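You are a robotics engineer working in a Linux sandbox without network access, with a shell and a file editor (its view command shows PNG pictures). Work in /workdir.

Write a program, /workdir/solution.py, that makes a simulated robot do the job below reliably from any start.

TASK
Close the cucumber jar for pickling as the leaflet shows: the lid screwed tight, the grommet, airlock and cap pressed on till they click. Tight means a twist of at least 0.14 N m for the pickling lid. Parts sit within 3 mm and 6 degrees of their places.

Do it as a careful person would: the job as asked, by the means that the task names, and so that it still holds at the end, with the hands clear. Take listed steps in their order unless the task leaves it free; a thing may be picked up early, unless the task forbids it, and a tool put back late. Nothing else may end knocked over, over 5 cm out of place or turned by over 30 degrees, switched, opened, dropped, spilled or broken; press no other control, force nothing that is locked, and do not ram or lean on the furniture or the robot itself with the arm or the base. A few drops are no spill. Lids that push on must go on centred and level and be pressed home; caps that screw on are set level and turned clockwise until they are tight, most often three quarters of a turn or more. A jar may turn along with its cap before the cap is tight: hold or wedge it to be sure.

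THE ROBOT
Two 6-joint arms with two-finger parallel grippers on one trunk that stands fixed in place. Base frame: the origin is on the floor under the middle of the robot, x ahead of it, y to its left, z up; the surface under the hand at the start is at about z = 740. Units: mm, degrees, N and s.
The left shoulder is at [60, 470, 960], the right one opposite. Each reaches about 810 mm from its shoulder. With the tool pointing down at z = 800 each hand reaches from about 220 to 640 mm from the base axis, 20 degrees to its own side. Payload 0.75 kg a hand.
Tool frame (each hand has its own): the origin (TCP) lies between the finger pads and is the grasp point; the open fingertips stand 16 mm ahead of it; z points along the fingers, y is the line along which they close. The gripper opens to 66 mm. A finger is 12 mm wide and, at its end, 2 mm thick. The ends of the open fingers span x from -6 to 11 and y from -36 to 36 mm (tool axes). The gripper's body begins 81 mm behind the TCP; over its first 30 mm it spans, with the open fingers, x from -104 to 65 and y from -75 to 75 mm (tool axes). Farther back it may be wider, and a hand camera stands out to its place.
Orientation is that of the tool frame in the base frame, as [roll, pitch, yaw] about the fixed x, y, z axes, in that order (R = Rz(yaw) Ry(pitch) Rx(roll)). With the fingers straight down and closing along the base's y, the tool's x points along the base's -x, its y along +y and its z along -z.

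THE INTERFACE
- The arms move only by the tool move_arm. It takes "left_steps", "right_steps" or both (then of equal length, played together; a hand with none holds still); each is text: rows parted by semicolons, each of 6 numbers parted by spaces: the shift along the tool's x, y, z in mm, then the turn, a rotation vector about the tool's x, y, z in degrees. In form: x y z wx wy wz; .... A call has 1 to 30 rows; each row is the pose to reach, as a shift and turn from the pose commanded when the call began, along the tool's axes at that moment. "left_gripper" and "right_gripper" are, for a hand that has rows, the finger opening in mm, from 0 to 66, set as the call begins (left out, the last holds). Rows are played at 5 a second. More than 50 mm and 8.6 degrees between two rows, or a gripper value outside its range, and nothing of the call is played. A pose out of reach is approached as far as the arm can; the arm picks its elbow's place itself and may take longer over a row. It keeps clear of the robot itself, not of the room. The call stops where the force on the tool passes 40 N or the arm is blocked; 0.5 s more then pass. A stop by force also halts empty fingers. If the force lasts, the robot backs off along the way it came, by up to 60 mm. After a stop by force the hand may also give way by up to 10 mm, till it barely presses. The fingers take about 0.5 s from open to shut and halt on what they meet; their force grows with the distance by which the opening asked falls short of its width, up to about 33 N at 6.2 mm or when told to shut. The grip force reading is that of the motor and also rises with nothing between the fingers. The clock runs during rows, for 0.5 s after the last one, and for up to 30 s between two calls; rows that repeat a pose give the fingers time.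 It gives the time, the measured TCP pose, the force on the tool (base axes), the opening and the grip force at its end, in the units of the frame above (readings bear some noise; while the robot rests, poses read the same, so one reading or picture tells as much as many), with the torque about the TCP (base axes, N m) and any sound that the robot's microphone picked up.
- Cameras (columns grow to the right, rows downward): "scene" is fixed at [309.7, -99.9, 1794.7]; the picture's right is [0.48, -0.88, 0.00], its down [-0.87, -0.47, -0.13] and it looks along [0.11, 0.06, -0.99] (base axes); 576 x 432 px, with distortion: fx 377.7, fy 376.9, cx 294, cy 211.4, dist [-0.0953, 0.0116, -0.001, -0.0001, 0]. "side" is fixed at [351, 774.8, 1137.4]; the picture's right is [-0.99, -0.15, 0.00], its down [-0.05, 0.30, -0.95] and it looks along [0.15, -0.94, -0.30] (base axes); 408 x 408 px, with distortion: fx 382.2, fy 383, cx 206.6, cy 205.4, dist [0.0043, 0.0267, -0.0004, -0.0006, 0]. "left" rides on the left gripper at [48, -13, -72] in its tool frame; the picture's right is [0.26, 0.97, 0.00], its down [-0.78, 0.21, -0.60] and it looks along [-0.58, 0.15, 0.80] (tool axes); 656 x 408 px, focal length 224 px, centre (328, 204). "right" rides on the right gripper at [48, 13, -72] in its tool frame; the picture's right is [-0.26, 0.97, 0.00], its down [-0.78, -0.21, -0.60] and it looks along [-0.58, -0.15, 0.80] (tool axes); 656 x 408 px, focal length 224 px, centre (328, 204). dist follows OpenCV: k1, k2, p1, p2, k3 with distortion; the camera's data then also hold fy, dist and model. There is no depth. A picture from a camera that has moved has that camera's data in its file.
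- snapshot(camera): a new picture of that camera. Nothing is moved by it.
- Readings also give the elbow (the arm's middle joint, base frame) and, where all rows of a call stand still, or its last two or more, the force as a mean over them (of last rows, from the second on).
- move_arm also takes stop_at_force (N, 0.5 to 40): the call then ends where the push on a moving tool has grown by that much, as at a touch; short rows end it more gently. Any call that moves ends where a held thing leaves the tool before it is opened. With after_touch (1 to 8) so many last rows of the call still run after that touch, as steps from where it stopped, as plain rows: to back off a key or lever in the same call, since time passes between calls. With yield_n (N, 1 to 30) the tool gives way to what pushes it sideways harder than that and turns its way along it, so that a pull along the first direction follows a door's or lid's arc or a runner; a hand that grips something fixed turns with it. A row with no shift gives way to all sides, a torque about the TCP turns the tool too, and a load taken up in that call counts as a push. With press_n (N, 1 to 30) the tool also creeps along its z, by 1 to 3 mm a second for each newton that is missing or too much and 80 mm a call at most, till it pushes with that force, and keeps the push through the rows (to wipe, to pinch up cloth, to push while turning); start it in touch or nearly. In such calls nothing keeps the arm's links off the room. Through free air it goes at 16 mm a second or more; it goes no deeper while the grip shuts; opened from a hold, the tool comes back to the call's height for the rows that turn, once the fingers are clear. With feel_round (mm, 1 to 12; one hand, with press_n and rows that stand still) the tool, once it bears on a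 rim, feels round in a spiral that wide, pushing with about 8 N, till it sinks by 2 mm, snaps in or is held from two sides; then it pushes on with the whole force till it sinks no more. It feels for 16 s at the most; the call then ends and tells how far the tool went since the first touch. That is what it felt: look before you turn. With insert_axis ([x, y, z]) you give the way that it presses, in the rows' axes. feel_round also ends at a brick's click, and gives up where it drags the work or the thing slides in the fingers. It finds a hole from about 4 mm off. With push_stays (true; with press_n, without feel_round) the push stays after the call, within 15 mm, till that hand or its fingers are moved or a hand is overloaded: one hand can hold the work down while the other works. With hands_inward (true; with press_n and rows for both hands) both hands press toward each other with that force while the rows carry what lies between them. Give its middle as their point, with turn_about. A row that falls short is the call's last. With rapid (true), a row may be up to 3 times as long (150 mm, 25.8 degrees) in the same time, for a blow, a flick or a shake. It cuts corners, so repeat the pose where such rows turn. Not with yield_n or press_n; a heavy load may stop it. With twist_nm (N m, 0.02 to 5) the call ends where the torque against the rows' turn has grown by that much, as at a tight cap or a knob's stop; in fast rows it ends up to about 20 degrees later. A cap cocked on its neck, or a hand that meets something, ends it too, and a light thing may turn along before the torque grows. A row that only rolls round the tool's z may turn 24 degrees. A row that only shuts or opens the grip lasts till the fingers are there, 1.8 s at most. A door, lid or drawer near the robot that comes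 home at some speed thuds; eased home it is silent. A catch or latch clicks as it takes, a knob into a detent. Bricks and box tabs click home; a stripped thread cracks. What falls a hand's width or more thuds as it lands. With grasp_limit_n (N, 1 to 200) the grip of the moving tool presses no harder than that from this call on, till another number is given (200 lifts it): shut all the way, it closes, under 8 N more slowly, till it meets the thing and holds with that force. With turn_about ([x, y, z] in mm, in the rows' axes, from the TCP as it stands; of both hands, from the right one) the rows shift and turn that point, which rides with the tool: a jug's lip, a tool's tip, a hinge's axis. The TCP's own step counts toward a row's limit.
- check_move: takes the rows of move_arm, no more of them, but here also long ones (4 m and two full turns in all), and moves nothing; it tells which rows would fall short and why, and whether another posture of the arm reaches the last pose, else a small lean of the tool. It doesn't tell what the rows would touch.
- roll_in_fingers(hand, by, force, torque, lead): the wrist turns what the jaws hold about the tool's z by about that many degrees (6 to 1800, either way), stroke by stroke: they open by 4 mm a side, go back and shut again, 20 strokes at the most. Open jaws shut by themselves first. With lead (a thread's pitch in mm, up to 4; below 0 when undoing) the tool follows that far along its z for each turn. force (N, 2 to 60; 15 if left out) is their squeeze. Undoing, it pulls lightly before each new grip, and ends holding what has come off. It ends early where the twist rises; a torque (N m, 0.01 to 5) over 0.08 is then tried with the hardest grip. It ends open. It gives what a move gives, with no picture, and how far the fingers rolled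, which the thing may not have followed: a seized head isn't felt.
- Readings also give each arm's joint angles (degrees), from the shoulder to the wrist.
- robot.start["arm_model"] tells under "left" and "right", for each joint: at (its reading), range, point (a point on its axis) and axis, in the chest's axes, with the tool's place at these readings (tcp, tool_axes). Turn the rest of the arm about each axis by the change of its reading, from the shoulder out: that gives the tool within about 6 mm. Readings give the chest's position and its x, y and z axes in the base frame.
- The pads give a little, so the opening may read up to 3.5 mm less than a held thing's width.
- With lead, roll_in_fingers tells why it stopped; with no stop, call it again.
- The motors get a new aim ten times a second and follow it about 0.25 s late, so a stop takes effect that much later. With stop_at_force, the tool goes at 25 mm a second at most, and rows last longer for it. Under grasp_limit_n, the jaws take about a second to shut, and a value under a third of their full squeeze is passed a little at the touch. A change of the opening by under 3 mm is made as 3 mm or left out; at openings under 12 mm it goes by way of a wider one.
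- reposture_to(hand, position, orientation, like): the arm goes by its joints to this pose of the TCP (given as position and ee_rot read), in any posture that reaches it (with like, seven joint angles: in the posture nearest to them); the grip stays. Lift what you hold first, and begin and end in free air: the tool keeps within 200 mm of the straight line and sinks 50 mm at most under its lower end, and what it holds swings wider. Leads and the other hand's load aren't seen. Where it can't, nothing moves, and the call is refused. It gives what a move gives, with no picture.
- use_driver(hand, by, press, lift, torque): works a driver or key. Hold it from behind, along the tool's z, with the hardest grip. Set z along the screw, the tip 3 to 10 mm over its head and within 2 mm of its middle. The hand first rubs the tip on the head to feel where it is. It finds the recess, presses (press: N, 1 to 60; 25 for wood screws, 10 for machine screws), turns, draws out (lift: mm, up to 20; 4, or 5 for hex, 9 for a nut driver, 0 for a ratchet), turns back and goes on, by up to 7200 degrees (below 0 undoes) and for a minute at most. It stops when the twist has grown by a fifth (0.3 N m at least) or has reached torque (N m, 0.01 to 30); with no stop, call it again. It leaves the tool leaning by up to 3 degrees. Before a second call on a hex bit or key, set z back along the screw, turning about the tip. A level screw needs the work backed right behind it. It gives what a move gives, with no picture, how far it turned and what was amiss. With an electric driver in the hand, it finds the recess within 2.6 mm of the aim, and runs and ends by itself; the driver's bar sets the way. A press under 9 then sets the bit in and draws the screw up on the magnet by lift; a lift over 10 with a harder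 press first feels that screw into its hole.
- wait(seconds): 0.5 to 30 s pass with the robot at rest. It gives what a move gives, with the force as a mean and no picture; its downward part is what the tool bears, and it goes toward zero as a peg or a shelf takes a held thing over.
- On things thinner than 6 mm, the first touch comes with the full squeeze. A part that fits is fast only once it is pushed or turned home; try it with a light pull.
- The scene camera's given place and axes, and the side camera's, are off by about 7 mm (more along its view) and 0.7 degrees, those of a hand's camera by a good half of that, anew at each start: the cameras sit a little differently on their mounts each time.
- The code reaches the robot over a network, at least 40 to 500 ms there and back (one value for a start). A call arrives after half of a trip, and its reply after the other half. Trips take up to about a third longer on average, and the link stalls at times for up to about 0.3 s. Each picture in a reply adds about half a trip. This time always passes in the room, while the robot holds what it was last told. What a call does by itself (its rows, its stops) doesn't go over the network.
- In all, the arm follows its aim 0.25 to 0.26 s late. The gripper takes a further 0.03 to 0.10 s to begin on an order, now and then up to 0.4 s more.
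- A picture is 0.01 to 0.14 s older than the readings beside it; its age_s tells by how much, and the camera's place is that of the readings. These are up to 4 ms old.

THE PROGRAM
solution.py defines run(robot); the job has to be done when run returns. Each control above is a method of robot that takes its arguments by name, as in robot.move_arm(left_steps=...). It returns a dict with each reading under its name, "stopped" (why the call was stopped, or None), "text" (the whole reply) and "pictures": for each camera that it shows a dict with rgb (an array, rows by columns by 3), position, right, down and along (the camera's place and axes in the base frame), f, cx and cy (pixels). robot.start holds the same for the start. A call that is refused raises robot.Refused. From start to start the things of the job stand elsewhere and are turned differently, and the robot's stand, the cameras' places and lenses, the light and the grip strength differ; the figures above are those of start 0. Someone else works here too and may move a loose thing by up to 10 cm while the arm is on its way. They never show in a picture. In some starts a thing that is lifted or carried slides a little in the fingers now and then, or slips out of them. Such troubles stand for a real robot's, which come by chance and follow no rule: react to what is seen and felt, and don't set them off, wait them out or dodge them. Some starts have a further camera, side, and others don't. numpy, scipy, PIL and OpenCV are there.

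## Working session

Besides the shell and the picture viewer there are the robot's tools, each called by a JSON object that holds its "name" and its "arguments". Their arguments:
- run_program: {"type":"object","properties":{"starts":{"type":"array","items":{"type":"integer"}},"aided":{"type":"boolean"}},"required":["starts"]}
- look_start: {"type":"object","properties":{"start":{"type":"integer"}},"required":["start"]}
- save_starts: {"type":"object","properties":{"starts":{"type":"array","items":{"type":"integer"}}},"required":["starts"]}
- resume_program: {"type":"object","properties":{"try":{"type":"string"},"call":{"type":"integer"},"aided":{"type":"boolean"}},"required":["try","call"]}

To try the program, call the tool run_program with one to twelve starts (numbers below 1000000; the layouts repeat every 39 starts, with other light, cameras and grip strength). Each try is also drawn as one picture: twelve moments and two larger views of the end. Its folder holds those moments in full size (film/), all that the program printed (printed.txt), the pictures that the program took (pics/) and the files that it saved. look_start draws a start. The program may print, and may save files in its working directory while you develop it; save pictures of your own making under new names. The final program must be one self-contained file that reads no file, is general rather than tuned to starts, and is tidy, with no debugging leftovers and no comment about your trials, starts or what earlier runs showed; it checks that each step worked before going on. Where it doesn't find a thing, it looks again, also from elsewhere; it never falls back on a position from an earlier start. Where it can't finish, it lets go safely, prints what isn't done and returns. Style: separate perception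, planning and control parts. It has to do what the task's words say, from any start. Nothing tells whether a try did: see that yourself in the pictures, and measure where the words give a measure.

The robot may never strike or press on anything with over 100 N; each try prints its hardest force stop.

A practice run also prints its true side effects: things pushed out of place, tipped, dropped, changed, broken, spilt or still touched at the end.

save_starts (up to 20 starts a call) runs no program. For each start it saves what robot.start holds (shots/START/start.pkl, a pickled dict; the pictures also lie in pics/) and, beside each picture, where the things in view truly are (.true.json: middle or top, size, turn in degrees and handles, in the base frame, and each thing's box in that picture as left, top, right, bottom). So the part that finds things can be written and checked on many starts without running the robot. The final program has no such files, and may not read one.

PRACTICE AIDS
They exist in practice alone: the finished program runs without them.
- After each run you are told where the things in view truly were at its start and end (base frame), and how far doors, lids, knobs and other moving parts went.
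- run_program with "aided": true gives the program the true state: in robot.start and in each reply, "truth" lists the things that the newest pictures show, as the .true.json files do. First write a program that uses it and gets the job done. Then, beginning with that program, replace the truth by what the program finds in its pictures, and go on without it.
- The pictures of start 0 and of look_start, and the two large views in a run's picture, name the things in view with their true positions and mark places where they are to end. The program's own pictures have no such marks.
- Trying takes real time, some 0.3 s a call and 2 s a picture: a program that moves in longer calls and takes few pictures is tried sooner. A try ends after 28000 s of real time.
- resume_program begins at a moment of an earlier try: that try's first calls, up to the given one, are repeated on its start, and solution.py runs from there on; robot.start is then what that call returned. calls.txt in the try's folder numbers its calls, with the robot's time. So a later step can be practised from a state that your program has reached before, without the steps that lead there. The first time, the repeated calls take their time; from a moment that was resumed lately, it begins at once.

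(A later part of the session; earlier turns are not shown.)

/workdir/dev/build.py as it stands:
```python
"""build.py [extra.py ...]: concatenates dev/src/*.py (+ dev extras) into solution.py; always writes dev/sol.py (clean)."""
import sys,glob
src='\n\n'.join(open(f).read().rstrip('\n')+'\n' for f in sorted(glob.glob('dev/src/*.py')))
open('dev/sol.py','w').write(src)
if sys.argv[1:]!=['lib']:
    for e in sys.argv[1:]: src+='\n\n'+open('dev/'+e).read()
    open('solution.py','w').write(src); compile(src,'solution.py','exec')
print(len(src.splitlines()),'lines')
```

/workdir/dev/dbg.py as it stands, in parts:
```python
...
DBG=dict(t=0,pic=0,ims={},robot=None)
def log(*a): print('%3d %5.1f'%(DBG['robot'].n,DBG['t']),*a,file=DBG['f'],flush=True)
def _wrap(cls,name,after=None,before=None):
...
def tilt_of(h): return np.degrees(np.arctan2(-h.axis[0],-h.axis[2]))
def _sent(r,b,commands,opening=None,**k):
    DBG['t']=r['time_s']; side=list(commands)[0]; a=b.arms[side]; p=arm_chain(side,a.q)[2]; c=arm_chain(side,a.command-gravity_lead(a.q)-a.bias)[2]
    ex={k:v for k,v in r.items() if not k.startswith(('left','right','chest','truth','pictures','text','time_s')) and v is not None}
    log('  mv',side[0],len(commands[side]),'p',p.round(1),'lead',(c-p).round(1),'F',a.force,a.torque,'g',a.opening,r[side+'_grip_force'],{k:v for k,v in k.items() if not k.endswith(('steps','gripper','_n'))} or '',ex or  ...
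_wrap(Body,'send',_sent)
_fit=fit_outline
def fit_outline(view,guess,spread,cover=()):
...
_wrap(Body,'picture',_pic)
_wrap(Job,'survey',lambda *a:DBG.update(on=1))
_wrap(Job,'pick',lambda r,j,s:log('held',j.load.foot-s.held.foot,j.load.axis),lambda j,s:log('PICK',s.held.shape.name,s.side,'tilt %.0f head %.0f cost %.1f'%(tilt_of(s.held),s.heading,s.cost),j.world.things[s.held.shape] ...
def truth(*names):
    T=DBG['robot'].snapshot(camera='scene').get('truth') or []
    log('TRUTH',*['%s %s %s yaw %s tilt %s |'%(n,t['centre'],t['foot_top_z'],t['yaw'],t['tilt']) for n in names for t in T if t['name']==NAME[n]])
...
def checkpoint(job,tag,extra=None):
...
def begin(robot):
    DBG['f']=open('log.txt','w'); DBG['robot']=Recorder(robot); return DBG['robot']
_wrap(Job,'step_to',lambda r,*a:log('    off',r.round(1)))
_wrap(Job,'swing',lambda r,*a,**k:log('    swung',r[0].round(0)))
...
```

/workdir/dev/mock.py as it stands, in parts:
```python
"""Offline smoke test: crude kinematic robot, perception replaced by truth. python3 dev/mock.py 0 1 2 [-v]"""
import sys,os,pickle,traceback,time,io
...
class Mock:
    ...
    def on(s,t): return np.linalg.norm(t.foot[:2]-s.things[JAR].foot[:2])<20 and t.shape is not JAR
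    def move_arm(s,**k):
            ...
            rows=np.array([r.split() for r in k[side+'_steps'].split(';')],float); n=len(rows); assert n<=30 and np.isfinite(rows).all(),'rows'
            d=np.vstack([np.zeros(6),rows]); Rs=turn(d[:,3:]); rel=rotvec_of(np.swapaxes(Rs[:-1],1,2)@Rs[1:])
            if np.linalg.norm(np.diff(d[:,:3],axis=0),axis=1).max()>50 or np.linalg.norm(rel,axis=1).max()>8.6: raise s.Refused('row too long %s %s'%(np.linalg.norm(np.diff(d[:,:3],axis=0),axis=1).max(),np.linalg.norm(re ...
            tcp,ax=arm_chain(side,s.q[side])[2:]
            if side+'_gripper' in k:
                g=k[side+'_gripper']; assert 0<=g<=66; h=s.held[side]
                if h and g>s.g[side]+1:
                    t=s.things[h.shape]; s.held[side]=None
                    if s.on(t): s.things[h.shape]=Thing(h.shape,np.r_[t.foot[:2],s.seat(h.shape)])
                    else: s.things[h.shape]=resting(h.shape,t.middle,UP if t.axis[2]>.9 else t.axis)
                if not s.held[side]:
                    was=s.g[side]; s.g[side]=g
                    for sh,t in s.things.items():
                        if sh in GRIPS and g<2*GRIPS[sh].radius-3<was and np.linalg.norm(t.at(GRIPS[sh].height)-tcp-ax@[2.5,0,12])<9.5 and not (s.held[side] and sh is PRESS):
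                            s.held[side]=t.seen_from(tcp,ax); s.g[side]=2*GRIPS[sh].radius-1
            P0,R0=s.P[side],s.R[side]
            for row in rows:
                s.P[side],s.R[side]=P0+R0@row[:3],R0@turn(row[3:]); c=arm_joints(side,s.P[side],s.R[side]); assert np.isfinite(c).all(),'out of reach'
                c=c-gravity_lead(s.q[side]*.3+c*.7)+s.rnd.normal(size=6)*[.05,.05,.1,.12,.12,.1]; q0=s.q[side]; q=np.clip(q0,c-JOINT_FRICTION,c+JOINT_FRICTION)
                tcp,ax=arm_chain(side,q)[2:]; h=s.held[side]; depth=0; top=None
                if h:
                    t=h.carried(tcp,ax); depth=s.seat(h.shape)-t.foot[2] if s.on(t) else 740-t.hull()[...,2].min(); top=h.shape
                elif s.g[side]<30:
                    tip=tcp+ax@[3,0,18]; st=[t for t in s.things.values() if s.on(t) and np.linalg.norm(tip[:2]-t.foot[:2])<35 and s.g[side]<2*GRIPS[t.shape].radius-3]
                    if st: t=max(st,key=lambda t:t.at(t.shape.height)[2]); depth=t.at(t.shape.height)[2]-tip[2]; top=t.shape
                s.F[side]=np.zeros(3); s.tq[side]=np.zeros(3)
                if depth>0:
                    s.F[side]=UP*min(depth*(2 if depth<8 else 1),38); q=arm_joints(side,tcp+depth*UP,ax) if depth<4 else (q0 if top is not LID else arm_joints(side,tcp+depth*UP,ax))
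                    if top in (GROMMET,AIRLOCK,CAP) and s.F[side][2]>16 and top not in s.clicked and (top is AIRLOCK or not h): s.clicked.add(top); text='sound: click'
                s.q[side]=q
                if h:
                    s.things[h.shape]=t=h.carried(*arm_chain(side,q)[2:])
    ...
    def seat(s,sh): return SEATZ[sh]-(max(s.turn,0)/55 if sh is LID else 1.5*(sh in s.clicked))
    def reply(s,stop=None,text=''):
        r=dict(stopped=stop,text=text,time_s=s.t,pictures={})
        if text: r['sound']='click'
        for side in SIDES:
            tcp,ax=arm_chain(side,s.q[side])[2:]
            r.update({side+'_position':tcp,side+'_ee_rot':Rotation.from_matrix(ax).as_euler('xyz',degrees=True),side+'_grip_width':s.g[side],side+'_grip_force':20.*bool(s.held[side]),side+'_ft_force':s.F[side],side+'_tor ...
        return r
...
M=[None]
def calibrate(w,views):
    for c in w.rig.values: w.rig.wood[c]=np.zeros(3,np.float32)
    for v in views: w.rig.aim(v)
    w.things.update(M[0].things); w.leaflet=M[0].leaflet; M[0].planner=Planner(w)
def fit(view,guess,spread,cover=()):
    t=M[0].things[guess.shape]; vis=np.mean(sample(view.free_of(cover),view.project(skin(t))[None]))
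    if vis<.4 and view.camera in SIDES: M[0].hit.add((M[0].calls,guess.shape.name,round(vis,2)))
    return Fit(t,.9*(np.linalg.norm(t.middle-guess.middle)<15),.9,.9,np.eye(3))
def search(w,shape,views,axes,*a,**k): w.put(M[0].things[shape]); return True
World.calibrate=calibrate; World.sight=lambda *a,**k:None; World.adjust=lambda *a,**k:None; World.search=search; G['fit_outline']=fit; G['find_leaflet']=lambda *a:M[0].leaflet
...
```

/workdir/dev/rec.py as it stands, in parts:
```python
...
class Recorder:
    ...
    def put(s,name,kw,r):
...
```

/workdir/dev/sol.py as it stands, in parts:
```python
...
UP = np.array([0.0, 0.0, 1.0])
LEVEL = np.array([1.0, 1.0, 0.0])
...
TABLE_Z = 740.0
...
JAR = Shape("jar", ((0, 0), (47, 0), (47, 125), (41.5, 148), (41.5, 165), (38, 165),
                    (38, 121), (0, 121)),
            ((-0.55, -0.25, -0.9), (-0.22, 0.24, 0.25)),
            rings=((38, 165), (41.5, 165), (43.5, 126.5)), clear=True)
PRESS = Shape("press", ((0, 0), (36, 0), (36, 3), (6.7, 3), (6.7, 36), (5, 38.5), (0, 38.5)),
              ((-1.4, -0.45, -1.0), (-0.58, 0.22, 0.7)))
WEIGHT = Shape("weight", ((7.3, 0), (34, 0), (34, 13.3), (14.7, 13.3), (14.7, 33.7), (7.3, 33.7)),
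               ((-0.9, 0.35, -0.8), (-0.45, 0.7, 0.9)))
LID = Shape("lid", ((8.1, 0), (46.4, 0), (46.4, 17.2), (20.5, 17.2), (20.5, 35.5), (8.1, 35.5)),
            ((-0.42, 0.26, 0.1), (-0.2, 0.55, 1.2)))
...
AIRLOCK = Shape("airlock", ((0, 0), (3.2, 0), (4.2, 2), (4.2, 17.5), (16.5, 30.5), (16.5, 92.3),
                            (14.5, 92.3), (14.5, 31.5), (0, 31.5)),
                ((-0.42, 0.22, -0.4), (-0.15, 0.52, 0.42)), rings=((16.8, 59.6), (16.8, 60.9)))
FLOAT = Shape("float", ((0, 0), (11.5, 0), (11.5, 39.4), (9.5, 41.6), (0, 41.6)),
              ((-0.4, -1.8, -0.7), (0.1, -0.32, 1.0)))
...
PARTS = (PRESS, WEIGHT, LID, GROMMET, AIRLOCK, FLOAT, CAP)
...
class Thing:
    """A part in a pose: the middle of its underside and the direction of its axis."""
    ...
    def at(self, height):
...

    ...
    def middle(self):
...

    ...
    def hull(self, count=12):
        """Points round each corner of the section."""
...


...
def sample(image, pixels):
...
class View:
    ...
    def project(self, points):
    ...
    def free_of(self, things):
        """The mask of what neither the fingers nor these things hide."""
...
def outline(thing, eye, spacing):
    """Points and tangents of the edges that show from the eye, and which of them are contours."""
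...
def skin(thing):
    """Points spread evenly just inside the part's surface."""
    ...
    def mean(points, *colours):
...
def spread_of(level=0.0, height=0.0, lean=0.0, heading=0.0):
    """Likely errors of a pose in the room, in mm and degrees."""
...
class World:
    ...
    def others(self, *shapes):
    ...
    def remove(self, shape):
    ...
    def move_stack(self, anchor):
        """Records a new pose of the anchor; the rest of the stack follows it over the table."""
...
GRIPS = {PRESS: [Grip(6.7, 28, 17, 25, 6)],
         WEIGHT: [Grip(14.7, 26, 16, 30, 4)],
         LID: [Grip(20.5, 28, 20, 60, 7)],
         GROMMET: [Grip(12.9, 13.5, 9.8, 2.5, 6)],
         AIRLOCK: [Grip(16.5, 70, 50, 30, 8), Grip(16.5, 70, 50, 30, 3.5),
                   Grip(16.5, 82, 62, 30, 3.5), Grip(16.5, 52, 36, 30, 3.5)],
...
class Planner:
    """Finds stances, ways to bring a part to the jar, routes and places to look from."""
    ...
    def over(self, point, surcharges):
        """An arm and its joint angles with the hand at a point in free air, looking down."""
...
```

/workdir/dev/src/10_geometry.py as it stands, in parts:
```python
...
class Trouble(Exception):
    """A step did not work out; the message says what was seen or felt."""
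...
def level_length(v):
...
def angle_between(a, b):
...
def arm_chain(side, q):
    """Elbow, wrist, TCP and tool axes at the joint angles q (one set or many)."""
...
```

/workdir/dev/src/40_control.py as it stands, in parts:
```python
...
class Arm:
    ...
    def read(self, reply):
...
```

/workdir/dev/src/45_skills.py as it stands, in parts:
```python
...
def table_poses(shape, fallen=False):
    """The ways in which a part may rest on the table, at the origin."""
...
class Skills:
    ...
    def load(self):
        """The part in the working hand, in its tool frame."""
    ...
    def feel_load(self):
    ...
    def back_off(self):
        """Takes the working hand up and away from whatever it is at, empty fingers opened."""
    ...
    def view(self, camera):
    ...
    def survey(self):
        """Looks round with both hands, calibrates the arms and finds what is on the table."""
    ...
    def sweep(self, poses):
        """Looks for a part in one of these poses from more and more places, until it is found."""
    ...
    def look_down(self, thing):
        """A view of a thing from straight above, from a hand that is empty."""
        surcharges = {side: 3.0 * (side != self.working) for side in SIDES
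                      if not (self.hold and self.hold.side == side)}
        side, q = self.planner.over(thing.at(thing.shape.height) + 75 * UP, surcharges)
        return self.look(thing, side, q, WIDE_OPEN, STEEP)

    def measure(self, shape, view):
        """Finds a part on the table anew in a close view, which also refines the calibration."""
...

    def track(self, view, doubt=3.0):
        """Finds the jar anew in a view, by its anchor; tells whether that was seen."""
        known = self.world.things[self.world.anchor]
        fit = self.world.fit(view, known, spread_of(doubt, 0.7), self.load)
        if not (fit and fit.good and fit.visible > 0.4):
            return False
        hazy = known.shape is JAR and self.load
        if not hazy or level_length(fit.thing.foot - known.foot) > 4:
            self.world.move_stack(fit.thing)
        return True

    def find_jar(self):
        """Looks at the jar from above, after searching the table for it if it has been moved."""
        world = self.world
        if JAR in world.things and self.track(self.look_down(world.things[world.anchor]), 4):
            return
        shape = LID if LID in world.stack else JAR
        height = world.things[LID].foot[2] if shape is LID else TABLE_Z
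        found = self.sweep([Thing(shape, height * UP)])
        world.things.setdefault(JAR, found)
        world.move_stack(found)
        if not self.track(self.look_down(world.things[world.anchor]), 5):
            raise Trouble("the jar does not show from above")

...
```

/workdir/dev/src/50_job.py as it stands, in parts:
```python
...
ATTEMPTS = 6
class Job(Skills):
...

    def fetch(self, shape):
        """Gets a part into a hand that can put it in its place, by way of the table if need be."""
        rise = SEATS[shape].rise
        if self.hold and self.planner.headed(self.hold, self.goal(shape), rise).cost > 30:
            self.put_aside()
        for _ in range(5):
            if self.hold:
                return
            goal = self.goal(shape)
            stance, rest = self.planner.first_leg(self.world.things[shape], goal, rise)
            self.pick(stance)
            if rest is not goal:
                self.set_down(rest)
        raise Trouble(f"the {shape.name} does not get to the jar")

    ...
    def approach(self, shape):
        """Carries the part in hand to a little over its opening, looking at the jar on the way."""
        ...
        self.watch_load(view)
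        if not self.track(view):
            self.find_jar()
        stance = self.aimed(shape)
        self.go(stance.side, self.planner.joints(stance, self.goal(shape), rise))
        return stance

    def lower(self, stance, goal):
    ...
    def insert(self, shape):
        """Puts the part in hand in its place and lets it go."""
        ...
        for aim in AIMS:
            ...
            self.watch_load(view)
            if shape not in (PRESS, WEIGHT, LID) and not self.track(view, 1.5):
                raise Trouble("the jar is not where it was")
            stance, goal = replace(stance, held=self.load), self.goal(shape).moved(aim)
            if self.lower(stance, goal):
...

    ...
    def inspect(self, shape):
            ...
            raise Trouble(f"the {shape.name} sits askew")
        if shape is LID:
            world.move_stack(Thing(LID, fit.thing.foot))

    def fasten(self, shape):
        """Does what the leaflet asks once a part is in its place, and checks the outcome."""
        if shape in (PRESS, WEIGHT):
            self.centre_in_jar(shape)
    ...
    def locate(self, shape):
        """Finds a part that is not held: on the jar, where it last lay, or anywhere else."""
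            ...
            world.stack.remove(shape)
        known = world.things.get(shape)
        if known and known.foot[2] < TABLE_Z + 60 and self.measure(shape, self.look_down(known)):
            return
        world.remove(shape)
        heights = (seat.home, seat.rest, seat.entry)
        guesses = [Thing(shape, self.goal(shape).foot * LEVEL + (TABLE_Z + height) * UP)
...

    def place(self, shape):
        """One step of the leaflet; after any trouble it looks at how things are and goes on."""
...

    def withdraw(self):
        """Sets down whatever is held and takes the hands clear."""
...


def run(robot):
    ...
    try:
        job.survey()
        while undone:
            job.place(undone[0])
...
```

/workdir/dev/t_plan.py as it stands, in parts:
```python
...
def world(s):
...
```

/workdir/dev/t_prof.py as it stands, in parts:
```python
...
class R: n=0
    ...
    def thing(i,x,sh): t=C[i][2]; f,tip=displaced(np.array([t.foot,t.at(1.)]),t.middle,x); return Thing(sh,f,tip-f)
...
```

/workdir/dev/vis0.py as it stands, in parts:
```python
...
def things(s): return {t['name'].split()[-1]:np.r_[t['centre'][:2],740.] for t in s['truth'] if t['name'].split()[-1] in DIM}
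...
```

```bash
cd /workdir && python3 - <<'EOF'
p='dev/src/50_job.py'; s=open(p).read()
a=s.index('    def place(self, shape):'); b=s.index('    def withdraw(self):')
s=s[:a]+'''    def recover(self, shape):
        """Backs off after trouble and finds out where the jar and the part are now."""
        if self.working:
            self.back_off()
        with suppress(Trouble):
            self.feel_load()
        if not self.on_table(shape):
            self.find_jar()
        if not self.hold:
            self.locate(shape)

    def place(self, shape):
        """One step of the leaflet, taken up again from how things are after any trouble."""
        for attempt in range(ATTEMPTS):
            try:
                if attempt:
                    self.recover(shape)
                if shape not in self.world.stack:
                    self.fetch(shape)
                    self.insert(shape)
                self.fasten(shape)
                return
            except Trouble as trouble:
                print(f"{shape.name}: {trouble}")
        raise Trouble(f"the {shape.name} is not in place after {ATTEMPTS} attempts")

    def take_stock(self):
        """Finds the jar and the parts, looking again for any that the first look has missed."""
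        self.survey()
        for shape in (JAR,) + PARTS:
            if shape not in self.world.things:
                self.world.put(self.sweep(table_poses(shape)))
        with suppress(Trouble):
            self.find_jar()

'''+s[b:]
s=s.replace('''        job.survey()
''','''        job.take_stock()
''')
s=s.replace('''        known = world.things.get(shape)
        if known and known.foot[2] < TABLE_Z + 60 and self.measure(shape, self.look_down(known)):
            return
        world.remove(shape)
        heights''','''        if self.on_table(shape):
            if not self.measure(shape, self.look_down(world.things[shape])):
                world.remove(shape)
                world.put(self.sweep(table_poses(shape)))
            return
        heights''')
s=s.replace('''    def fetch(self, shape):''','''    def on_table(self, shape):
        return shape in self.world.things and self.world.things[shape].foot[2] < TABLE_Z + 100

    def fetch(self, shape):''')
s=s.replace('''        if not self.track(view):
            raise Trouble(f"the {shape.name} does not show in the jar")
        fit = world.fit(view, world.things[JAR], spread_of(1.5, 0.5))
        if fit and fit.good:
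            world.put(fit.thing)
''','''        for each in (shape, JAR):
            fit = world.fit(view, world.things[each], spread_of(2, 0.7))
            if fit and fit.good:
                world.put(fit.thing)
            elif each is shape:
                raise Trouble(f"the {shape.name} does not show in the jar")
''')
open(p,'w').write(s)
p='dev/src/45_skills.py'; s=open(p).read()
s=s.replace('''        if JAR in world.things and self.track(''','''        if self.track(''').replace('''        found = self.sweep([Thing(shape, height * UP)])
        world.things.setdefault(JAR, found)
        world.move_stack(found)
''','''        world.move_stack(self.sweep([Thing(shape, height * UP)]))
''')
open(p,'w').write(s)

p='dev/dbg.py'; s=open(p).read()
a=s.index('def _sent'); b=s.index('_fit=fit_outline')
s=s[:a]+'''def _sent(st,b,commands,opening=None,**k):
    r=DBG['robot'].last; DBG['t']=r['time_s']; side=list(commands)[0]; a=b.arms[side]; p=arm_chain(side,a.q)[2]
    ex={k:str(v)[:90] for k,v in r.items() if k in('heard','stopped') and v is not None}
    log('  mv',side[0],len(commands[side]),'p',p.round(1),'F',a.force.round(1),'tz',a.torque[2],'g',a.opening,a.squeeze,{k:v for k,v in k.items() if not k.endswith(('steps','gripper','_n'))} or '',ex or '')
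_wrap(Body,'send',_sent)
'''+s[b:]
a=s.index("_wrap(Job,'survey'"); b=s.index('def truth(')
s=s[:a]+'''_wrap(Skills,'survey',lambda r,j:(DBG.update(on=1),log('SURVEY',*['%s %s'%(k.name,t.middle[:2].round()) for k,t in j.world.things.items()])))
_wrap(Skills,'pick',None,lambda j,s:log('PICK',s.held.shape.name,s.side,'tilt %.0f head %.0f cost %.1f'%(tilt_of(s.held),s.heading,s.cost),j.world.things[s.held.shape].middle.round(1)))
_wrap(Skills,'grasp',lambda r,j,s,t:log('HELD',(j.load.foot-s.held.foot).round(1),j.load.axis))
_wrap(Skills,'watch_load',lambda r,j,v:j.hold is DBG['h'] or log('SLID',(j.load.foot-DBG['h'].held.foot).round(1),'%.1f deg'%angle_between(j.load.axis,DBG['h'].held.axis)),lambda j,v:DBG.update(h=j.hold))
for _n in ('sweep','find_jar','set_down','centre','put_aside','back_off'): _wrap(Skills,_n,None,lambda *a,_n=_n,**k:log(_n.upper()))
for _n in ('insert','screw','press_home','inspect','locate','leave'): _wrap(Job,_n,None,lambda *a,_n=_n,**k:log(_n.upper()))
_wrap(Job,'stray',lambda r,j,s:(log('STRAY %.1f'%r,(j.world.things[s].foot-j.world.things[JAR].foot)[:2].round(1))))
_wrap(Job,'lower',lambda r,*a:log('LOWERED',r))
_wrap(Job,'place',None,lambda j,s:checkpoint(j,s.name))
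def _tr(s,*a): log('TROUBLE',*a)
Trouble.__init__=_tr
'''+s[b:]
s=s.replace("_wrap(Job,'step_to',lambda r,*a:log('    off',r.round(1)))","_wrap(Skills,'step',lambda r,*a,**k:log('    off',r.round(1)))")
s+='''_run=run
def run(robot):
    try: _run(begin(robot))
    except Exception: log('CRASH',_tb.format_exc()); raise
    log('END')
'''
open(p,'w').write(s)

p='dev/mock.py'; s=open(p).read()
s=s.replace("GRIPS[sh].","GRIPS[sh][0].").replace("GRIPS[t.shape].","GRIPS[t.shape][0].").replace("r['sound']='click'","r['heard']='snap'")
s=s.replace("M[0].planner=Planner(w)","M[0].planner=Planner(w); return True")
s=s.replace("def search(w,shape,views,axes,*a,**k): w.put(M[0].things[shape]); return True","def search(w,poses,views): return M[0].things.get(poses[0].shape)")
s=s.replace("vis=np.mean(sample(view.free_of(cover),view.project(skin(t))[None]))","vis=np.mean(sample(view.free_of(cover),view.project(outline(t,view.place,5)[0])[None]))")
s=s.replace("if np.linalg.norm(t.at(GRIPS[sh][0].height)","if np.linalg.norm(t.at(GRIPS[sh][0].height)").replace("-tcp-ax@[2.5,0,12])<9.5","-tcp-ax@[2.5,0,12])<(9.5 if sh is not AIRLOCK else 22)")
open(p,'w').write(s)
EOF
python3 dev/build.py rec.py dbg.py && python3 dev/mock.py 0 9 2>&1 | cut -c1-400
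```

```text
2136 lines
press: in place
weight: in place
lid: in place
grommet: in place
airlock: in place
float: in place
cap: in place
0 ok sim 483 calls 261 pics 76 cpu 14 on 7 clicks 3 turn 440 []
press: in place
weight: in place
lid: in place
grommet: in place
airlock: the airlock does not show in its place
airlock: no grasp brings the airlock to the jar
airlock: neither hand gets over that place
airlock: neither hand gets over that place
airlock: neither hand gets over that place
airlock: neither hand gets over that place
Stopped: the airlock is not in place after 6 attempts. Not done: airlock, float, cap.
9 ok sim 350 calls 185 pics 56 cpu 32 on 4 clicks 1 turn 440 [(147, -8), (147, -9), (147, -6), (148, -8), (149, -8), (150, -5), (150, -9), (150, -8)]
```

```bash
cd /workdir && awk '$1>=140 && $1<=172' /tmp/mock/9/log.txt | cut -c1-170 | head -70
```

```text
140 206.4   mv r 5 p [ 327.7 -147.1  929. ] F [ 0.   0.  14.7] tz 0.32 g 40.0 20.0  
140 206.4     swung 12.0
141 207.8   mv r 3 p [ 327.3 -147.7  929.1] F [0. 0. 0.] tz 0.0 g 40.0 20.0  
142 209.0   mv r 2 p [ 327.5 -147.9  929.1] F [0. 0. 0.] tz 0.0 g 55.0 0.0  
143 210.4   mv r 3 p [ 331.  -142.1  973.8] F [0. 0. 0.] tz 0.0 g 55.0 0.0  
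143 210.4 INSPECT
144 211.8   mv r 3 p [ 332.  -119.   977.3] F [0. 0. 0.] tz 0.0 g 50.0 0.0  
145 211.8 PICK grommet right tilt 0 head 45 cost 0.6 [462.  -65.  748.4]
146 216.0   mv r 14 p [463.9 -62.1 823.8] F [0. 0. 0.] tz 0.0 g 37.8 0.0  
148 218.0   mv r 3 p [464.5 -62.  776.1] F [0. 0. 0.] tz 0.0 g 37.8 0.0  
150 220.0   mv r 3 p [462.2 -63.9 766.6] F [0. 0. 0.] tz 0.0 g 37.8 0.0  
150 220.0     off [-1.7 -0.8 -1.2]
151 221.2   mv r 2 p [462.9 -63.3 765.3] F [0. 0. 0.] tz 0.0 g 37.8 0.0  
151 221.2     off [-0.9 -0.1 -2.5]
152 222.4   mv r 2 p [465.5 -63.5 768.8] F [0. 0. 0.] tz 0.0 g 37.8 0.0  
152 222.4     off [ 1.8 -0.4  1. ]
153 223.6   mv r 2 p [463.1 -62.6 767.7] F [0. 0. 0.] tz 0.0 g 37.8 0.0  
153 223.6     off [-0.7  0.6 -0.1]
154 226.2   mv r 9 p [463.1 -62.5 768.1] F [0. 0. 0.] tz 0.0 g 24.8 20.0  
154 226.2 HELD [-0.2 -0.   0.3] [ 0.01  0.   -1.  ]
155 227.8   mv r 4 p [463.1 -62.9 822.1] F [0. 0. 0.] tz 0.0 g 24.8 20.0  
156 227.8 INSERT
157 231.0   mv r 9 p [ 328.5 -120.4 1043.3] F [0. 0. 0.] tz 0.0 g 24.8 20.0  
159 233.2   mv r 4 p [ 325.6 -145.1  974.3] F [0. 0. 0.] tz 0.0 g 24.8 20.0  
160 234.4   mv r 2 p [ 323.8 -146.7  963.6] F [0. 0. 0.] tz 0.0 g 24.8 20.0  
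162 236.2   mv r 2 p [ 326.2 -145.1  959.4] F [0. 0. 0.] tz 0.0 g 24.8 20.0  
162 236.2     off [ 0.7  0.8 10.8]
163 237.4   mv r 2 p [ 325.7 -146.3  959.2] F [0. 0. 0.] tz 0.0 g 24.8 20.0  
163 237.4     off [ 0.1 -0.6 10.7]
164 238.6   mv r 2 p [ 325.2 -144.9  955.9] F [0. 0. 0.] tz 0.0 g 24.8 20.0  
164 238.6     off [-0.3  1.1  7.3]
165 239.8   mv r 2 p [ 325.9 -147.1  955.9] F [0. 0. 0.] tz 0.0 g 24.8 20.0  
165 239.8     off [ 0.4 -1.4  7.3]
166 241.0   mv r 2 p [ 325.2 -145.2  955.8] F [0. 0. 0.] tz 0.0 g 24.8 20.0  
166 241.0     off [-0.4  0.7  7.3]
167 242.2   mv r 2 p [ 325.9 -146.7  952. ] F [0. 0. 0.] tz 0.0 g 24.8 20.0  
167 242.2     off [ 0.5 -0.8  3.5]
168 243.4   mv r 2 p [ 325.  -145.6  949.4] F [0. 0. 0.] tz 0.0 g 24.8 20.0  
168 243.4     off [-0.6  0.3  0.8]
169 244.6   mv r 2 p [ 326.4 -145.1  947.7] F [0.  0.  1.6] tz 0.0 g 24.8 20.0  
169 244.6     off [ 1.   0.8 -0.9]
170 245.8   mv r 2 p [ 325.  -146.3  947.6] F [0.  0.  4.9] tz 0.0 g 24.8 20.0  
170 245.8     off [-0.6 -0.4 -0.9]
171 247.2   mv r 3 p [ 325.4 -145.6  947.7] F [0. 0. 0.] tz 0.0 g 24.8 20.0  
172 247.2 LOWERED True
172 247.2 LEAVE
```

```bash
cd /workdir && python3 - <<'EOF'
p='dev/src/45_skills.py'; s=open(p).read()
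s=s.replace('''        side, q = self.planner.over(thing.at(thing.shape.height) + 75 * UP, surcharges)
''','''        top = max(other.hull()[..., 2].max() for other in [thing, *self.world.others()]
                  if level_length(other.middle - thing.middle) < 60)
        side, q = self.planner.over(thing.middle * LEVEL + (top + 70) * UP, surcharges)
''')
open(p,'w').write(s)
p='dev/mock.py'; s=open(p).read()
s=s.replace("if s.on(t): s.things[h.shape]=Thing(h.shape,np.r_[t.foot[:2],s.seat(h.shape)])","if s.on(t): s.things[h.shape]=Thing(h.shape,np.r_[(t if h.shape in (PRESS,WEIGHT,FLOAT) else s.things[JAR]).foot[:2],s.seat(h.shape)])")
open(p,'w').write(s)
EOF
python3 dev/build.py rec.py dbg.py && (python3 dev/mock.py $(seq 0 12) > /tmp/a.txt 2>&1 & python3 dev/mock.py $(seq 26 38) > /tmp/b.txt 2>&1; wait); cat /tmp/a.txt /tmp/b.txt | grep -v "in place$" | cut -c1-260
```

```text
2138 lines
0 ok sim 493 calls 267 pics 76 cpu 15 on 7 clicks 3 turn 440 []
1 ok sim 414 calls 224 pics 70 cpu 13 on 7 clicks 3 turn 440 [(154, 'lid', np.float32(0.23)), (197, 'lid', np.float32(0.37)), (207, 'lid', np.float32(0.39))]
airlock: the jar is not where it was
airlock: the jar is not where it was
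airlock: the jar is not where it was
airlock: the jar is not where it was
airlock: the jar is not where it was
airlock: the jar is not where it was
Stopped: the airlock is not in place after 6 attempts. Not done: airlock, float, cap.
2 ok sim 451 calls 219 pics 67 cpu 13 on 4 clicks 1 turn 440 []
airlock: the jar is not where it was
airlock: the jar is not where it was
airlock: the jar is not where it was
airlock: the jar is not where it was
airlock: the jar is not where it was
airlock: the jar is not where it was
Stopped: the airlock is not in place after 6 attempts. Not done: airlock, float, cap.
3 ok sim 430 calls 201 pics 66 cpu 11 on 4 clicks 1 turn 440 []
4 ok sim 427 calls 238 pics 68 cpu 12 on 7 clicks 3 turn 440 [(160, 'lid', np.float32(0.22))]
airlock: the jar is not where it was
airlock: the jar is not where it was
airlock: the jar is not where it was
airlock: the jar is not where it was
airlock: the jar is not where it was
airlock: the jar is not where it was
Stopped: the airlock is not in place after 6 attempts. Not done: airlock, float, cap.
5 ok sim 425 calls 198 pics 65 cpu 11 on 4 clicks 1 turn 440 []
6 ok sim 411 calls 225 pics 70 cpu 12 on 7 clicks 3 turn 440 []
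float: the jar is not where it was
float: the jar is not where it was
float: the jar is not where it was
float: the jar is not where it was
float: the jar is not where it was
float: the jar is not where it was
Stopped: the float is not in place after 6 attempts. Not done: float, cap.
7 ok sim 543 calls 265 pics 78 cpu 13 on 5 clicks 2 turn 440 []
8 ok sim 436 calls 237 pics 73 cpu 19 on 7 clicks 3 turn 440 [(172, 'lid', np.float32(0.23)), (186, 'lid', np.float32(0.32)), (202, 'lid', np.float32(0.32))]
9 ok sim 399 calls 215 pics 67 cpu 12 on 7 clicks 3 turn 440 []
airlock: the jar is not where it was
airlock: the jar is not where it was
airlock: the jar is not where it was
airlock: the jar is not where it was
airlock: the jar is not where it was
airlock: the jar is not where it was
Stopped: the airlock is not in place after 6 attempts. Not done: airlock, float, cap.
10 ok sim 545 calls 263 pics 78 cpu 14 on 4 clicks 1 turn 440 []
11 ok sim 420 calls 219 pics 71 cpu 14 on 7 clicks 3 turn 440 [(118, 'lid', np.float32(0.4)), (162, 'lid', np.float32(0.31)), (172, 'lid', np.float32(0.27))]
12 ok sim 403 calls 221 pics 68 cpu 11 on 7 clicks 3 turn 440 [(185, 'lid', np.float32(0.39))]
26 ok sim 463 calls 256 pics 73 cpu 14 on 7 clicks 3 turn 440 []
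airlock: the jar is not where it was
airlock: the jar is not where it was
airlock: the jar is not where it was
airlock: the jar is not where it was
airlock: the jar is not where it was
airlock: the jar is not where it was
Stopped: the airlock is not in place after 6 attempts. Not done: airlock, float, cap.
27 ok sim 469 calls 218 pics 68 cpu 14 on 4 clicks 1 turn 440 []
float: the jar is not where it was
float: the jar is not where it was
float: the jar is not where it was
float: the jar is not where it was
float: the jar is not where it was
float: the jar is not where it was
Stopped: the float is not in place after 6 attempts. Not done: float, cap.
28 ok sim 468 calls 219 pics 73 cpu 14 on 5 clicks 2 turn 440 [(147, 'lid', np.float32(0.23))]
airlock: the jar is not where it was
29 ok sim 491 calls 257 pics 76 cpu 36 on 7 clicks 3 turn 440 [(186, 'lid', np.float32(0.17)), (225, 'lid', np.float32(0.37)), (254, 'lid', np.float32(0.39))]
30 ok sim 442 calls 237 pics 71 cpu 37 on 7 clicks 3 turn 440 [(173, 'lid', np.float32(0.23))]
31 ok sim 397 calls 216 pics 67 cpu 12 on 7 clicks 3 turn 440 []
airlock: the jar is not where it was
airlock: the jar is not where it was
airlock: the jar is not where it was
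airlock: the jar is not where it was
airlock: the jar is not where it was
airlock: the jar is not where it was
Stopped: the airlock is not in place after 6 attempts. Not done: airlock, float, cap.
32 ok sim 447 calls 211 pics 67 cpu 11 on 4 clicks 1 turn 440 []
33 ok sim 400 calls 216 pics 67 cpu 12 on 7 clicks 3 turn 440 [(162, 'lid', np.float32(0.37))]
airlock: the jar is not where it was
airlock: the jar is not where it was
airlock: the jar is not where it was
airlock: the jar is not where it was
airlock: the jar is not where it was
airlock: the jar is not where it was
Stopped: the airlock is not in place after 6 attempts. Not done: airlock, float, cap.
34 ok sim 465 calls 215 pics 69 cpu 13 on 4 clicks 1 turn 440 []
35 ok sim 470 calls 257 pics 73 cpu 15 on 7 clicks 3 turn 440 [(234, 'lid', np.float32(0.17))]
36 ok sim 412 calls 228 pics 68 cpu 11 on 7 clicks 3 turn 440 [(163, 'lid', np.float32(0.2)), (183, 'lid', np.float32(0.35)), (193, 'lid', np.float32(0.28))]
37 ok sim 470 calls 248 pics 76 cpu 17 on 7 clicks 3 turn 440 [(168, 'lid', np.float32(0.2)), (182, 'lid', np.float32(0.28)), (201, 'lid', np.float32(0.21))]
38 ok sim 407 calls 221 pics 70 cpu 11 on 7 clicks 3 turn 440 []
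```

```bash
cd /workdir && python3 - <<'EOF'
p='dev/src/45_skills.py'; s=open(p).read()
s=s.replace('''    def track(self, view, doubt=3.0):
        """Finds the jar anew in a view, by its anchor; tells whether that was seen."""
        known = self.world.things[self.world.anchor]
''','''    def track(self, view, doubt=3.0, shape=None):
        """Finds the jar anew in a view, by its anchor or this part; tells whether it was seen."""
        known = self.world.things[shape or self.world.anchor]
''')
open(p,'w').write(s)
p='dev/src/50_job.py'; s=open(p).read()
s=s.replace('''            if shape not in (PRESS, WEIGHT, LID) and not self.track(view, 1.5):
                raise Trouble("the jar is not where it was")
''','''            seen = [self.track(view, 1.5, each) for each in (LID, AIRLOCK)
                    if each in self.world.stack]
            if shape is FLOAT and not any(seen):
                raise Trouble("the airlock does not show under the float")
''')
s=s.replace('''        if shape is LID:
            world.move_stack(Thing(LID, fit.thing.foot))

''','''        if shape is LID:
            world.move_stack(Thing(LID, fit.thing.foot))
        else:
            world.put(guess)

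''')
open(p,'w').write(s)
EOF
python3 dev/build.py rec.py dbg.py && (python3 dev/mock.py 2 7 > /tmp/a.txt 2>&1 & python3 dev/mock.py 28 3 > /tmp/b.txt 2>&1; wait); cat /tmp/a.txt /tmp/b.txt | grep -v "in place$" | cut -c1-200
```

```text
2142 lines
2 ok sim 416 calls 230 pics 69 cpu 11 on 7 clicks 3 turn 440 [(192, 'lid', np.float32(0.3)), (201, 'lid', np.float32(0.4)), (209, 'lid', np.float32(0.36)), (218, 'lid', np.float32(0.29)), (228, 'lid',
7 ok sim 470 calls 254 pics 73 cpu 12 on 7 clicks 3 turn 440 [(214, 'lid', np.float32(0.17)), (241, 'lid', np.float32(0.34)), (252, 'lid', np.float32(0.23))]
28 ok sim 407 calls 213 pics 68 cpu 11 on 7 clicks 3 turn 440 [(147, 'lid', np.float32(0.2))]
3 ok sim 389 calls 211 pics 68 cpu 10 on 7 clicks 3 turn 440 [(171, 'lid', np.float32(0.32)), (182, 'lid', np.float32(0.19)), (199, 'lid', np.float32(0.21))]
```

{"name": "run_program", "arguments": {"starts": [0,1,2,3,4,5,6,7]}}

```text
start 0: the program ran to its end; ended at 469 s after 332 calls; force stops 0; side effects: none; picture: runs/020_start0/film.png
truly, at the start (base frame, mm): cucumber jar middle [415.0, -274.0, 822.0], turned -85.0 degrees; pickle press middle [490.0, 63.0, 759.0], turned -114.0 degrees; pickling weight middle [455.0, 194.0, 757.0], turned -97.0 degrees; airlock float middle [346.0, -361.0, 761.0], turned 143.0 degrees; pickling lid middle [605.0, 208.0, 758.0], turned 75.0 degrees; grommet middle [382.0, 87.0, 748.0], turned -148.0 degrees; airlock middle [564.0, -119.0, 757.0], turned 45.0 degrees; airlock cap middle [358.0, -95.0, 746.0], turned -89.0 degrees; airlock block middle [550.0, -250.0, 754.0], turned -90.0 degrees
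truly, at the end (base frame, mm): cucumber jar middle [415.0, -274.0, 822.0], turned -88.0 degrees; pickle press middle [416.0, -274.0, 881.0], turned -163.0 degrees; pickling weight middle [417.0, -274.0, 883.0], turned -156.0 degrees; airlock float middle [328.0, -1.0, 761.0], turned -136.0 degrees; pickling lid middle [415.0, -274.0, 909.0], turned -82.0 degrees; grommet middle [415.0, -274.0, 928.0], turned -178.0 degrees; airlock middle [415.0, -274.0, 962.0], turned -19.0 degrees; airlock cap middle [358.0, -95.0, 746.0], turned -89.0 degrees
press: in place
weight: in place
lid: in place
grommet: in place
airlock: in place
float: the airlock does not show under the float
float: neither hand gets over that place
float: neither hand gets over that place
float: neither hand gets over that place
float: neither hand gets over that place
float: neither hand gets over that place
Stopped: the float is not in place after 6 attempts. Not done: float, cap.

start 1: the program ran to its end; ended at 393 s after 321 calls; force stops 0; side effects: none; picture: runs/020_start1/film.png
truly, at the start (base frame, mm): cucumber jar middle [407.0, -173.0, 822.0], turned 112.0 degrees; pickle press middle [351.0, -27.0, 759.0], turned -155.0 degrees; pickling weight middle [545.0, -138.0, 757.0], turned 75.0 degrees; airlock float middle [523.0, -283.0, 761.0], turned 40.0 degrees; pickling lid middle [447.0, 136.0, 758.0], turned 100.0 degrees; grommet middle [372.0, -266.0, 748.0], turned -107.0 degrees; airlock middle [337.0, -359.0, 757.0], turned -144.0 degrees; airlock cap middle [304.0, -151.0, 746.0], turned 75.0 degrees; airlock block middle [450.0, -300.0, 754.0], turned -90.0 degrees
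truly, at the end (base frame, mm): cucumber jar middle [407.0, -173.0, 823.0], turned 110.0 degrees; pickle press middle [407.0, -173.0, 881.0], turned -176.0 degrees; pickling weight middle [407.0, -173.0, 883.0], turned 78.0 degrees; airlock float middle [407.0, -174.0, 971.0], turned 55.0 degrees; pickling lid middle [407.0, -173.0, 909.0], turned -20.0 degrees; grommet middle [407.0, -173.0, 928.0], turned -17.0 degrees; airlock middle [407.0, -173.0, 962.0], turned -111.0 degrees; airlock cap middle [407.0, -173.0, 1007.0], turned 5.0 degrees; pinwheel middle [300.0, 756.0, 755.0], turned 11.0 degrees; pinwheel middle [380.0, 756.0, 755.0], turned -100.0 degrees; pinwheel middle [460.0, 756.0, 755.0], turned 8.0 degrees
press: in place
weight: in place
lid: in place
grommet: in place
airlock: in place
float: in place
cap: in place

start 2: the program ran to its end; ended at 478 s after 364 calls; force stops 0; side effects: none; picture: runs/020_start2/film.png
truly, at the start (base frame, mm): cucumber jar middle [510.0, -69.0, 822.0], turned 93.0 degrees; pickle press middle [268.0, -89.0, 759.0], turned 20.0 degrees; pickling weight middle [370.0, 138.0, 757.0], turned 16.0 degrees; airlock float middle [490.0, -235.0, 761.0], turned -56.0 degrees; pickling lid middle [493.0, 73.0, 758.0], turned -170.0 degrees; grommet middle [583.0, -159.0, 748.0], turned -101.0 degrees; airlock middle [408.0, -94.0, 757.0], turned 4.0 degrees; airlock cap middle [570.0, -347.0, 746.0], turned -119.0 degrees; airlock block middle [450.0, -350.0, 754.0], turned -90.0 degrees; pickling leaflet middle [744.0, -72.0, 873.0], turned -81.0 degrees
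truly, at the end (base frame, mm): cucumber jar middle [509.0, -69.0, 822.0], turned 95.0 degrees; pickle press middle [509.0, -69.0, 881.0], turned 6.0 degrees; pickling weight middle [509.0, -69.0, 883.0], turned -1.0 degrees; airlock float middle [509.0, -70.0, 971.0], turned -8.0 degrees; pickling lid middle [509.0, -69.0, 909.0], turned 112.0 degrees; grommet middle [509.0, -69.0, 928.0], turned -115.0 degrees; airlock middle [509.0, -69.0, 962.0], turned 104.0 degrees; airlock cap middle [509.0, -69.0, 1007.0], turned -60.0 degrees; pinwheel middle [300.0, 706.0, 755.0], turned 11.0 degrees; pinwheel middle [380.0, 706.0, 755.0], turned -100.0 degrees; pinwheel middle [460.0, 706.0, 755.0], turned 8.0 degrees; baking sheet middle [380.0, 745.0, 744.0], turned -90.0 degrees; airlock block middle [450.0, -350.0, 754.0], turned -90.0 degrees; pinwheel middle [300.0, 784.0, 755.0], turned -45.0 degrees; pinwheel middle [380.0, 784.0, 755.0], turned 94.0 degrees
press: in place
weight: in place
lid: in place
grommet: in place
airlock: the airlock is not where it was
airlock: in place
float: in place
cap: in place

start 3: the program ran to its end; ended at 442 s after 278 calls; force stops 0; side effects: none; picture: runs/020_start3/film.png
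truly, at the start (base frame, mm): cucumber jar middle [441.0, 18.0, 822.0], turned -146.0 degrees; pickle press middle [330.0, 205.0, 759.0], turned 161.0 degrees; pickling weight middle [328.0, 408.0, 757.0], turned -34.0 degrees; airlock float middle [285.0, -128.0, 761.0], turned -119.0 degrees; pickling lid middle [518.0, 230.0, 758.0], turned -166.0 degrees; grommet middle [469.0, -382.0, 748.0], turned 154.0 degrees; airlock middle [489.0, -270.0, 757.0], turned -84.0 degrees; airlock cap middle [328.0, -26.0, 746.0], turned -142.0 degrees; airlock block middle [450.0, -150.0, 754.0], turned -90.0 degrees; pickling leaflet middle [718.0, 133.0, 873.0], turned -82.0 degrees
truly, at the end (base frame, mm): cucumber jar middle [442.0, 18.0, 822.0], turned -146.0 degrees; pickle press middle [442.0, 17.0, 881.0], turned -165.0 degrees; pickling weight middle [442.0, 18.0, 883.0], turned 15.0 degrees; airlock float middle [285.0, -128.0, 761.0], turned -119.0 degrees; pickling lid middle [442.0, 18.0, 909.0], turned 68.0 degrees; grommet middle [442.0, 18.0, 933.0], turned 179.0 degrees; airlock middle [489.0, -270.0, 757.0], turned -84.0 degrees; airlock cap middle [328.0, -26.0, 746.0], turned -142.0 degrees
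press: in place
weight: in place
lid: in place
grommet: the grommet is not between the fingers
grommet: the grommet is held in a way that does not reach the jar
grommet: the grommet does not show in its place
grommet: the grommet is not where it was
grommet: the grommet is not where it was
grommet: the grommet is not where it was
Stopped: the grommet is not in place after 6 attempts. Not done: grommet, airlock, float, cap.

start 4: the program ran to its end; ended at 483 s after 355 calls; force stops 0; side effects: none; picture: runs/020_start4/film.png
truly, at the start (base frame, mm): cucumber jar middle [353.0, -89.0, 822.0], turned 144.0 degrees; pickle press middle [291.0, 83.0, 759.0], turned -155.0 degrees; pickling weight middle [284.0, 249.0, 757.0], turned 134.0 degrees; airlock float middle [231.0, -469.0, 761.0], turned -60.0 degrees; pickling lid middle [524.0, 144.0, 758.0], turned -146.0 degrees; grommet middle [258.0, -308.0, 748.0], turned -61.0 degrees; airlock middle [376.0, -269.0, 757.0], turned -51.0 degrees; airlock cap middle [429.0, -498.0, 746.0], turned 81.0 degrees; airlock block middle [450.0, -350.0, 754.0], turned -90.0 degrees; pickling leaflet middle [712.0, -251.0, 873.0], turned -98.0 degrees
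truly, at the end (base frame, mm): cucumber jar middle [353.0, -89.0, 822.0], turned 143.0 degrees; pickle press middle [355.0, -88.0, 881.0], turned -171.0 degrees; pickling weight middle [354.0, -89.0, 883.0], turned -170.0 degrees; airlock float middle [353.0, -89.0, 971.0], turned 50.0 degrees; pickling lid middle [353.0, -89.0, 909.0], turned 110.0 degrees; grommet middle [353.0, -89.0, 928.0], turned -49.0 degrees; airlock middle [353.0, -89.0, 962.0], turned -122.0 degrees; airlock cap middle [353.0, -89.0, 1007.0], turned 132.0 degrees; pinwheel middle [300.0, 706.0, 755.0], turned 11.0 degrees; pinwheel middle [380.0, 706.0, 755.0], turned -100.0 degrees; pinwheel middle [460.0, 706.0, 755.0], turned 8.0 degrees; baking sheet middle [380.0, 745.0, 744.0], turned -90.0 degrees; airlock block middle [450.0, -350.0, 754.0], turned -90.0 degrees; pinwheel middle [300.0, 784.0, 755.0], turned -45.0 degrees; pinwheel middle [380.0, 784.0, 755.0], turned 94.0 degrees
press: in place
weight: in place
lid: in place
grommet: in place
airlock: in place
float: in place
cap: in place

start 5: the program ran to its end; ended at 346 s after 235 calls; force stops 0; side effects: none; picture: runs/020_start5/film.png
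truly, at the start (base frame, mm): cucumber jar middle [336.0, -29.0, 822.0], turned -116.0 degrees; pickle press middle [465.0, -36.0, 759.0], turned -149.0 degrees; pickling weight middle [266.0, 161.0, 757.0], turned 54.0 degrees; airlock float middle [234.0, -265.0, 761.0], turned 33.0 degrees; pickling lid middle [450.0, 125.0, 758.0], turned -176.0 degrees; grommet middle [296.0, -394.0, 748.0], turned -168.0 degrees; airlock middle [514.0, -333.0, 757.0], turned 47.0 degrees; airlock cap middle [392.0, -392.0, 746.0], turned -19.0 degrees; airlock block middle [400.0, -250.0, 754.0], turned -90.0 degrees; pickling leaflet middle [647.0, -28.0, 873.0], turned -85.0 degrees
truly, at the end (base frame, mm): cucumber jar middle [335.0, -30.0, 822.0], turned -116.0 degrees; pickle press middle [335.0, -29.0, 881.0], turned -139.0 degrees; pickling weight middle [335.0, -29.0, 883.0], turned 53.0 degrees; airlock float middle [234.0, -265.0, 761.0], turned 33.0 degrees; pickling lid middle [335.0, -30.0, 909.0], turned 76.0 degrees; grommet middle [335.0, -30.0, 928.0], turned -122.0 degrees; airlock middle [514.0, -333.0, 757.0], turned 47.0 degrees; airlock cap middle [392.0, -392.0, 746.0], turned -19.0 degrees; pinwheel middle [330.0, 806.0, 755.0], turned -100.0 degrees; pinwheel middle [250.0, 806.0, 755.0], turned 11.0 degrees
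press: in place
weight: in place
lid: in place
grommet: in place
airlock: the airlock is not where it was
airlock: the airlock is not where it was
airlock: the airlock is not where it was
airlock: the airlock is not where it was
airlock: the airlock is not where it was
airlock: the airlock is not where it was
Stopped: the airlock is not in place after 6 attempts. Not done: airlock, float, cap.

start 6: the program ran to its end; ended at 475 s after 351 calls; force stops 0; side effects: none; picture: runs/020_start6/film.png
truly, at the start (base frame, mm): cucumber jar middle [423.0, -154.0, 822.0], turned -152.0 degrees; pickle press middle [280.0, 58.0, 759.0], turned -2.0 degrees; pickling weight middle [410.0, 199.0, 757.0], turned 46.0 degrees; airlock float middle [556.0, -112.0, 761.0], turned 36.0 degrees; pickling lid middle [414.0, 39.0, 758.0], turned -93.0 degrees; grommet middle [438.0, -386.0, 748.0], turned 124.0 degrees; airlock middle [282.0, -47.0, 757.0], turned 126.0 degrees; airlock cap middle [333.0, -468.0, 746.0], turned -95.0 degrees; airlock block middle [450.0, -300.0, 754.0], turned -90.0 degrees
truly, at the end (base frame, mm): cucumber jar middle [424.0, -156.0, 822.0], turned -155.0 degrees; pickle press middle [424.0, -156.0, 881.0], turned -29.0 degrees; pickling weight middle [423.0, -156.0, 883.0], turned 4.0 degrees; airlock float middle [424.0, -156.0, 948.0], turned 13.0 degrees; pickling lid middle [424.0, -156.0, 909.0], turned 152.0 degrees; grommet middle [245.0, -90.0, 757.0], turned -143.0 degrees; airlock middle [266.0, -118.0, 757.0], turned 37.0 degrees; airlock cap middle [333.0, -468.0, 746.0], turned -95.0 degrees; pinwheel middle [300.0, 756.0, 755.0], turned 11.0 degrees; pinwheel middle [380.0, 756.0, 755.0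], turned -100.0 degrees; pinwheel middle [460.0, 756.0, 755.0], turned 8.0 degrees
press: in place
weight: in place
lid: in place
grommet: the grommet is not where it was
grommet: in place
airlock: in place
float: the fingers did not close on the float
float: the fingertips do not meet the airlock
float: the float is not where it was
float: the float is not where it was
float: the float is not where it was
float: the float is not where it was
Stopped: the float is not in place after 6 attempts. Not done: float, cap.

start 7: the program ran to its end; ended at 483 s after 357 calls; force stops 0; side effects: none; picture: runs/020_start7/film.png
truly, at the start (base frame, mm): cucumber jar middle [496.0, -53.0, 822.0], turned -79.0 degrees; pickle press middle [263.0, 69.0, 759.0], turned -176.0 degrees; pickling weight middle [309.0, 284.0, 757.0], turned 45.0 degrees; airlock float middle [303.0, -240.0, 761.0], turned -44.0 degrees; pickling lid middle [475.0, 134.0, 758.0], turned 83.0 degrees; grommet middle [244.0, -230.0, 748.0], turned 100.0 degrees; airlock middle [363.0, -47.0, 757.0], turned -117.0 degrees; airlock cap middle [564.0, -324.0, 746.0], turned -13.0 degrees; airlock block middle [450.0, -200.0, 754.0], turned -90.0 degrees; pickling leaflet middle [723.0, 114.0, 873.0], turned -72.0 degrees
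truly, at the end (base frame, mm): cucumber jar middle [496.0, -51.0, 822.0], turned -85.0 degrees; pickle press middle [498.0, -51.0, 881.0], turned 153.0 degrees; pickling weight middle [497.0, -51.0, 883.0], turned -85.0 degrees; airlock float middle [495.0, -51.0, 971.0], turned 45.0 degrees; pickling lid middle [496.0, -51.0, 909.0], turned -107.0 degrees; grommet middle [496.0, -51.0, 928.0], turned 5.0 degrees; airlock middle [496.0, -51.0, 962.0], turned 155.0 degrees; airlock cap middle [496.0, -51.0, 1007.0], turned 35.0 degrees
press: in place
weight: in place
lid: in place
grommet: in place
airlock: in place
float: in place
cap: in place
```

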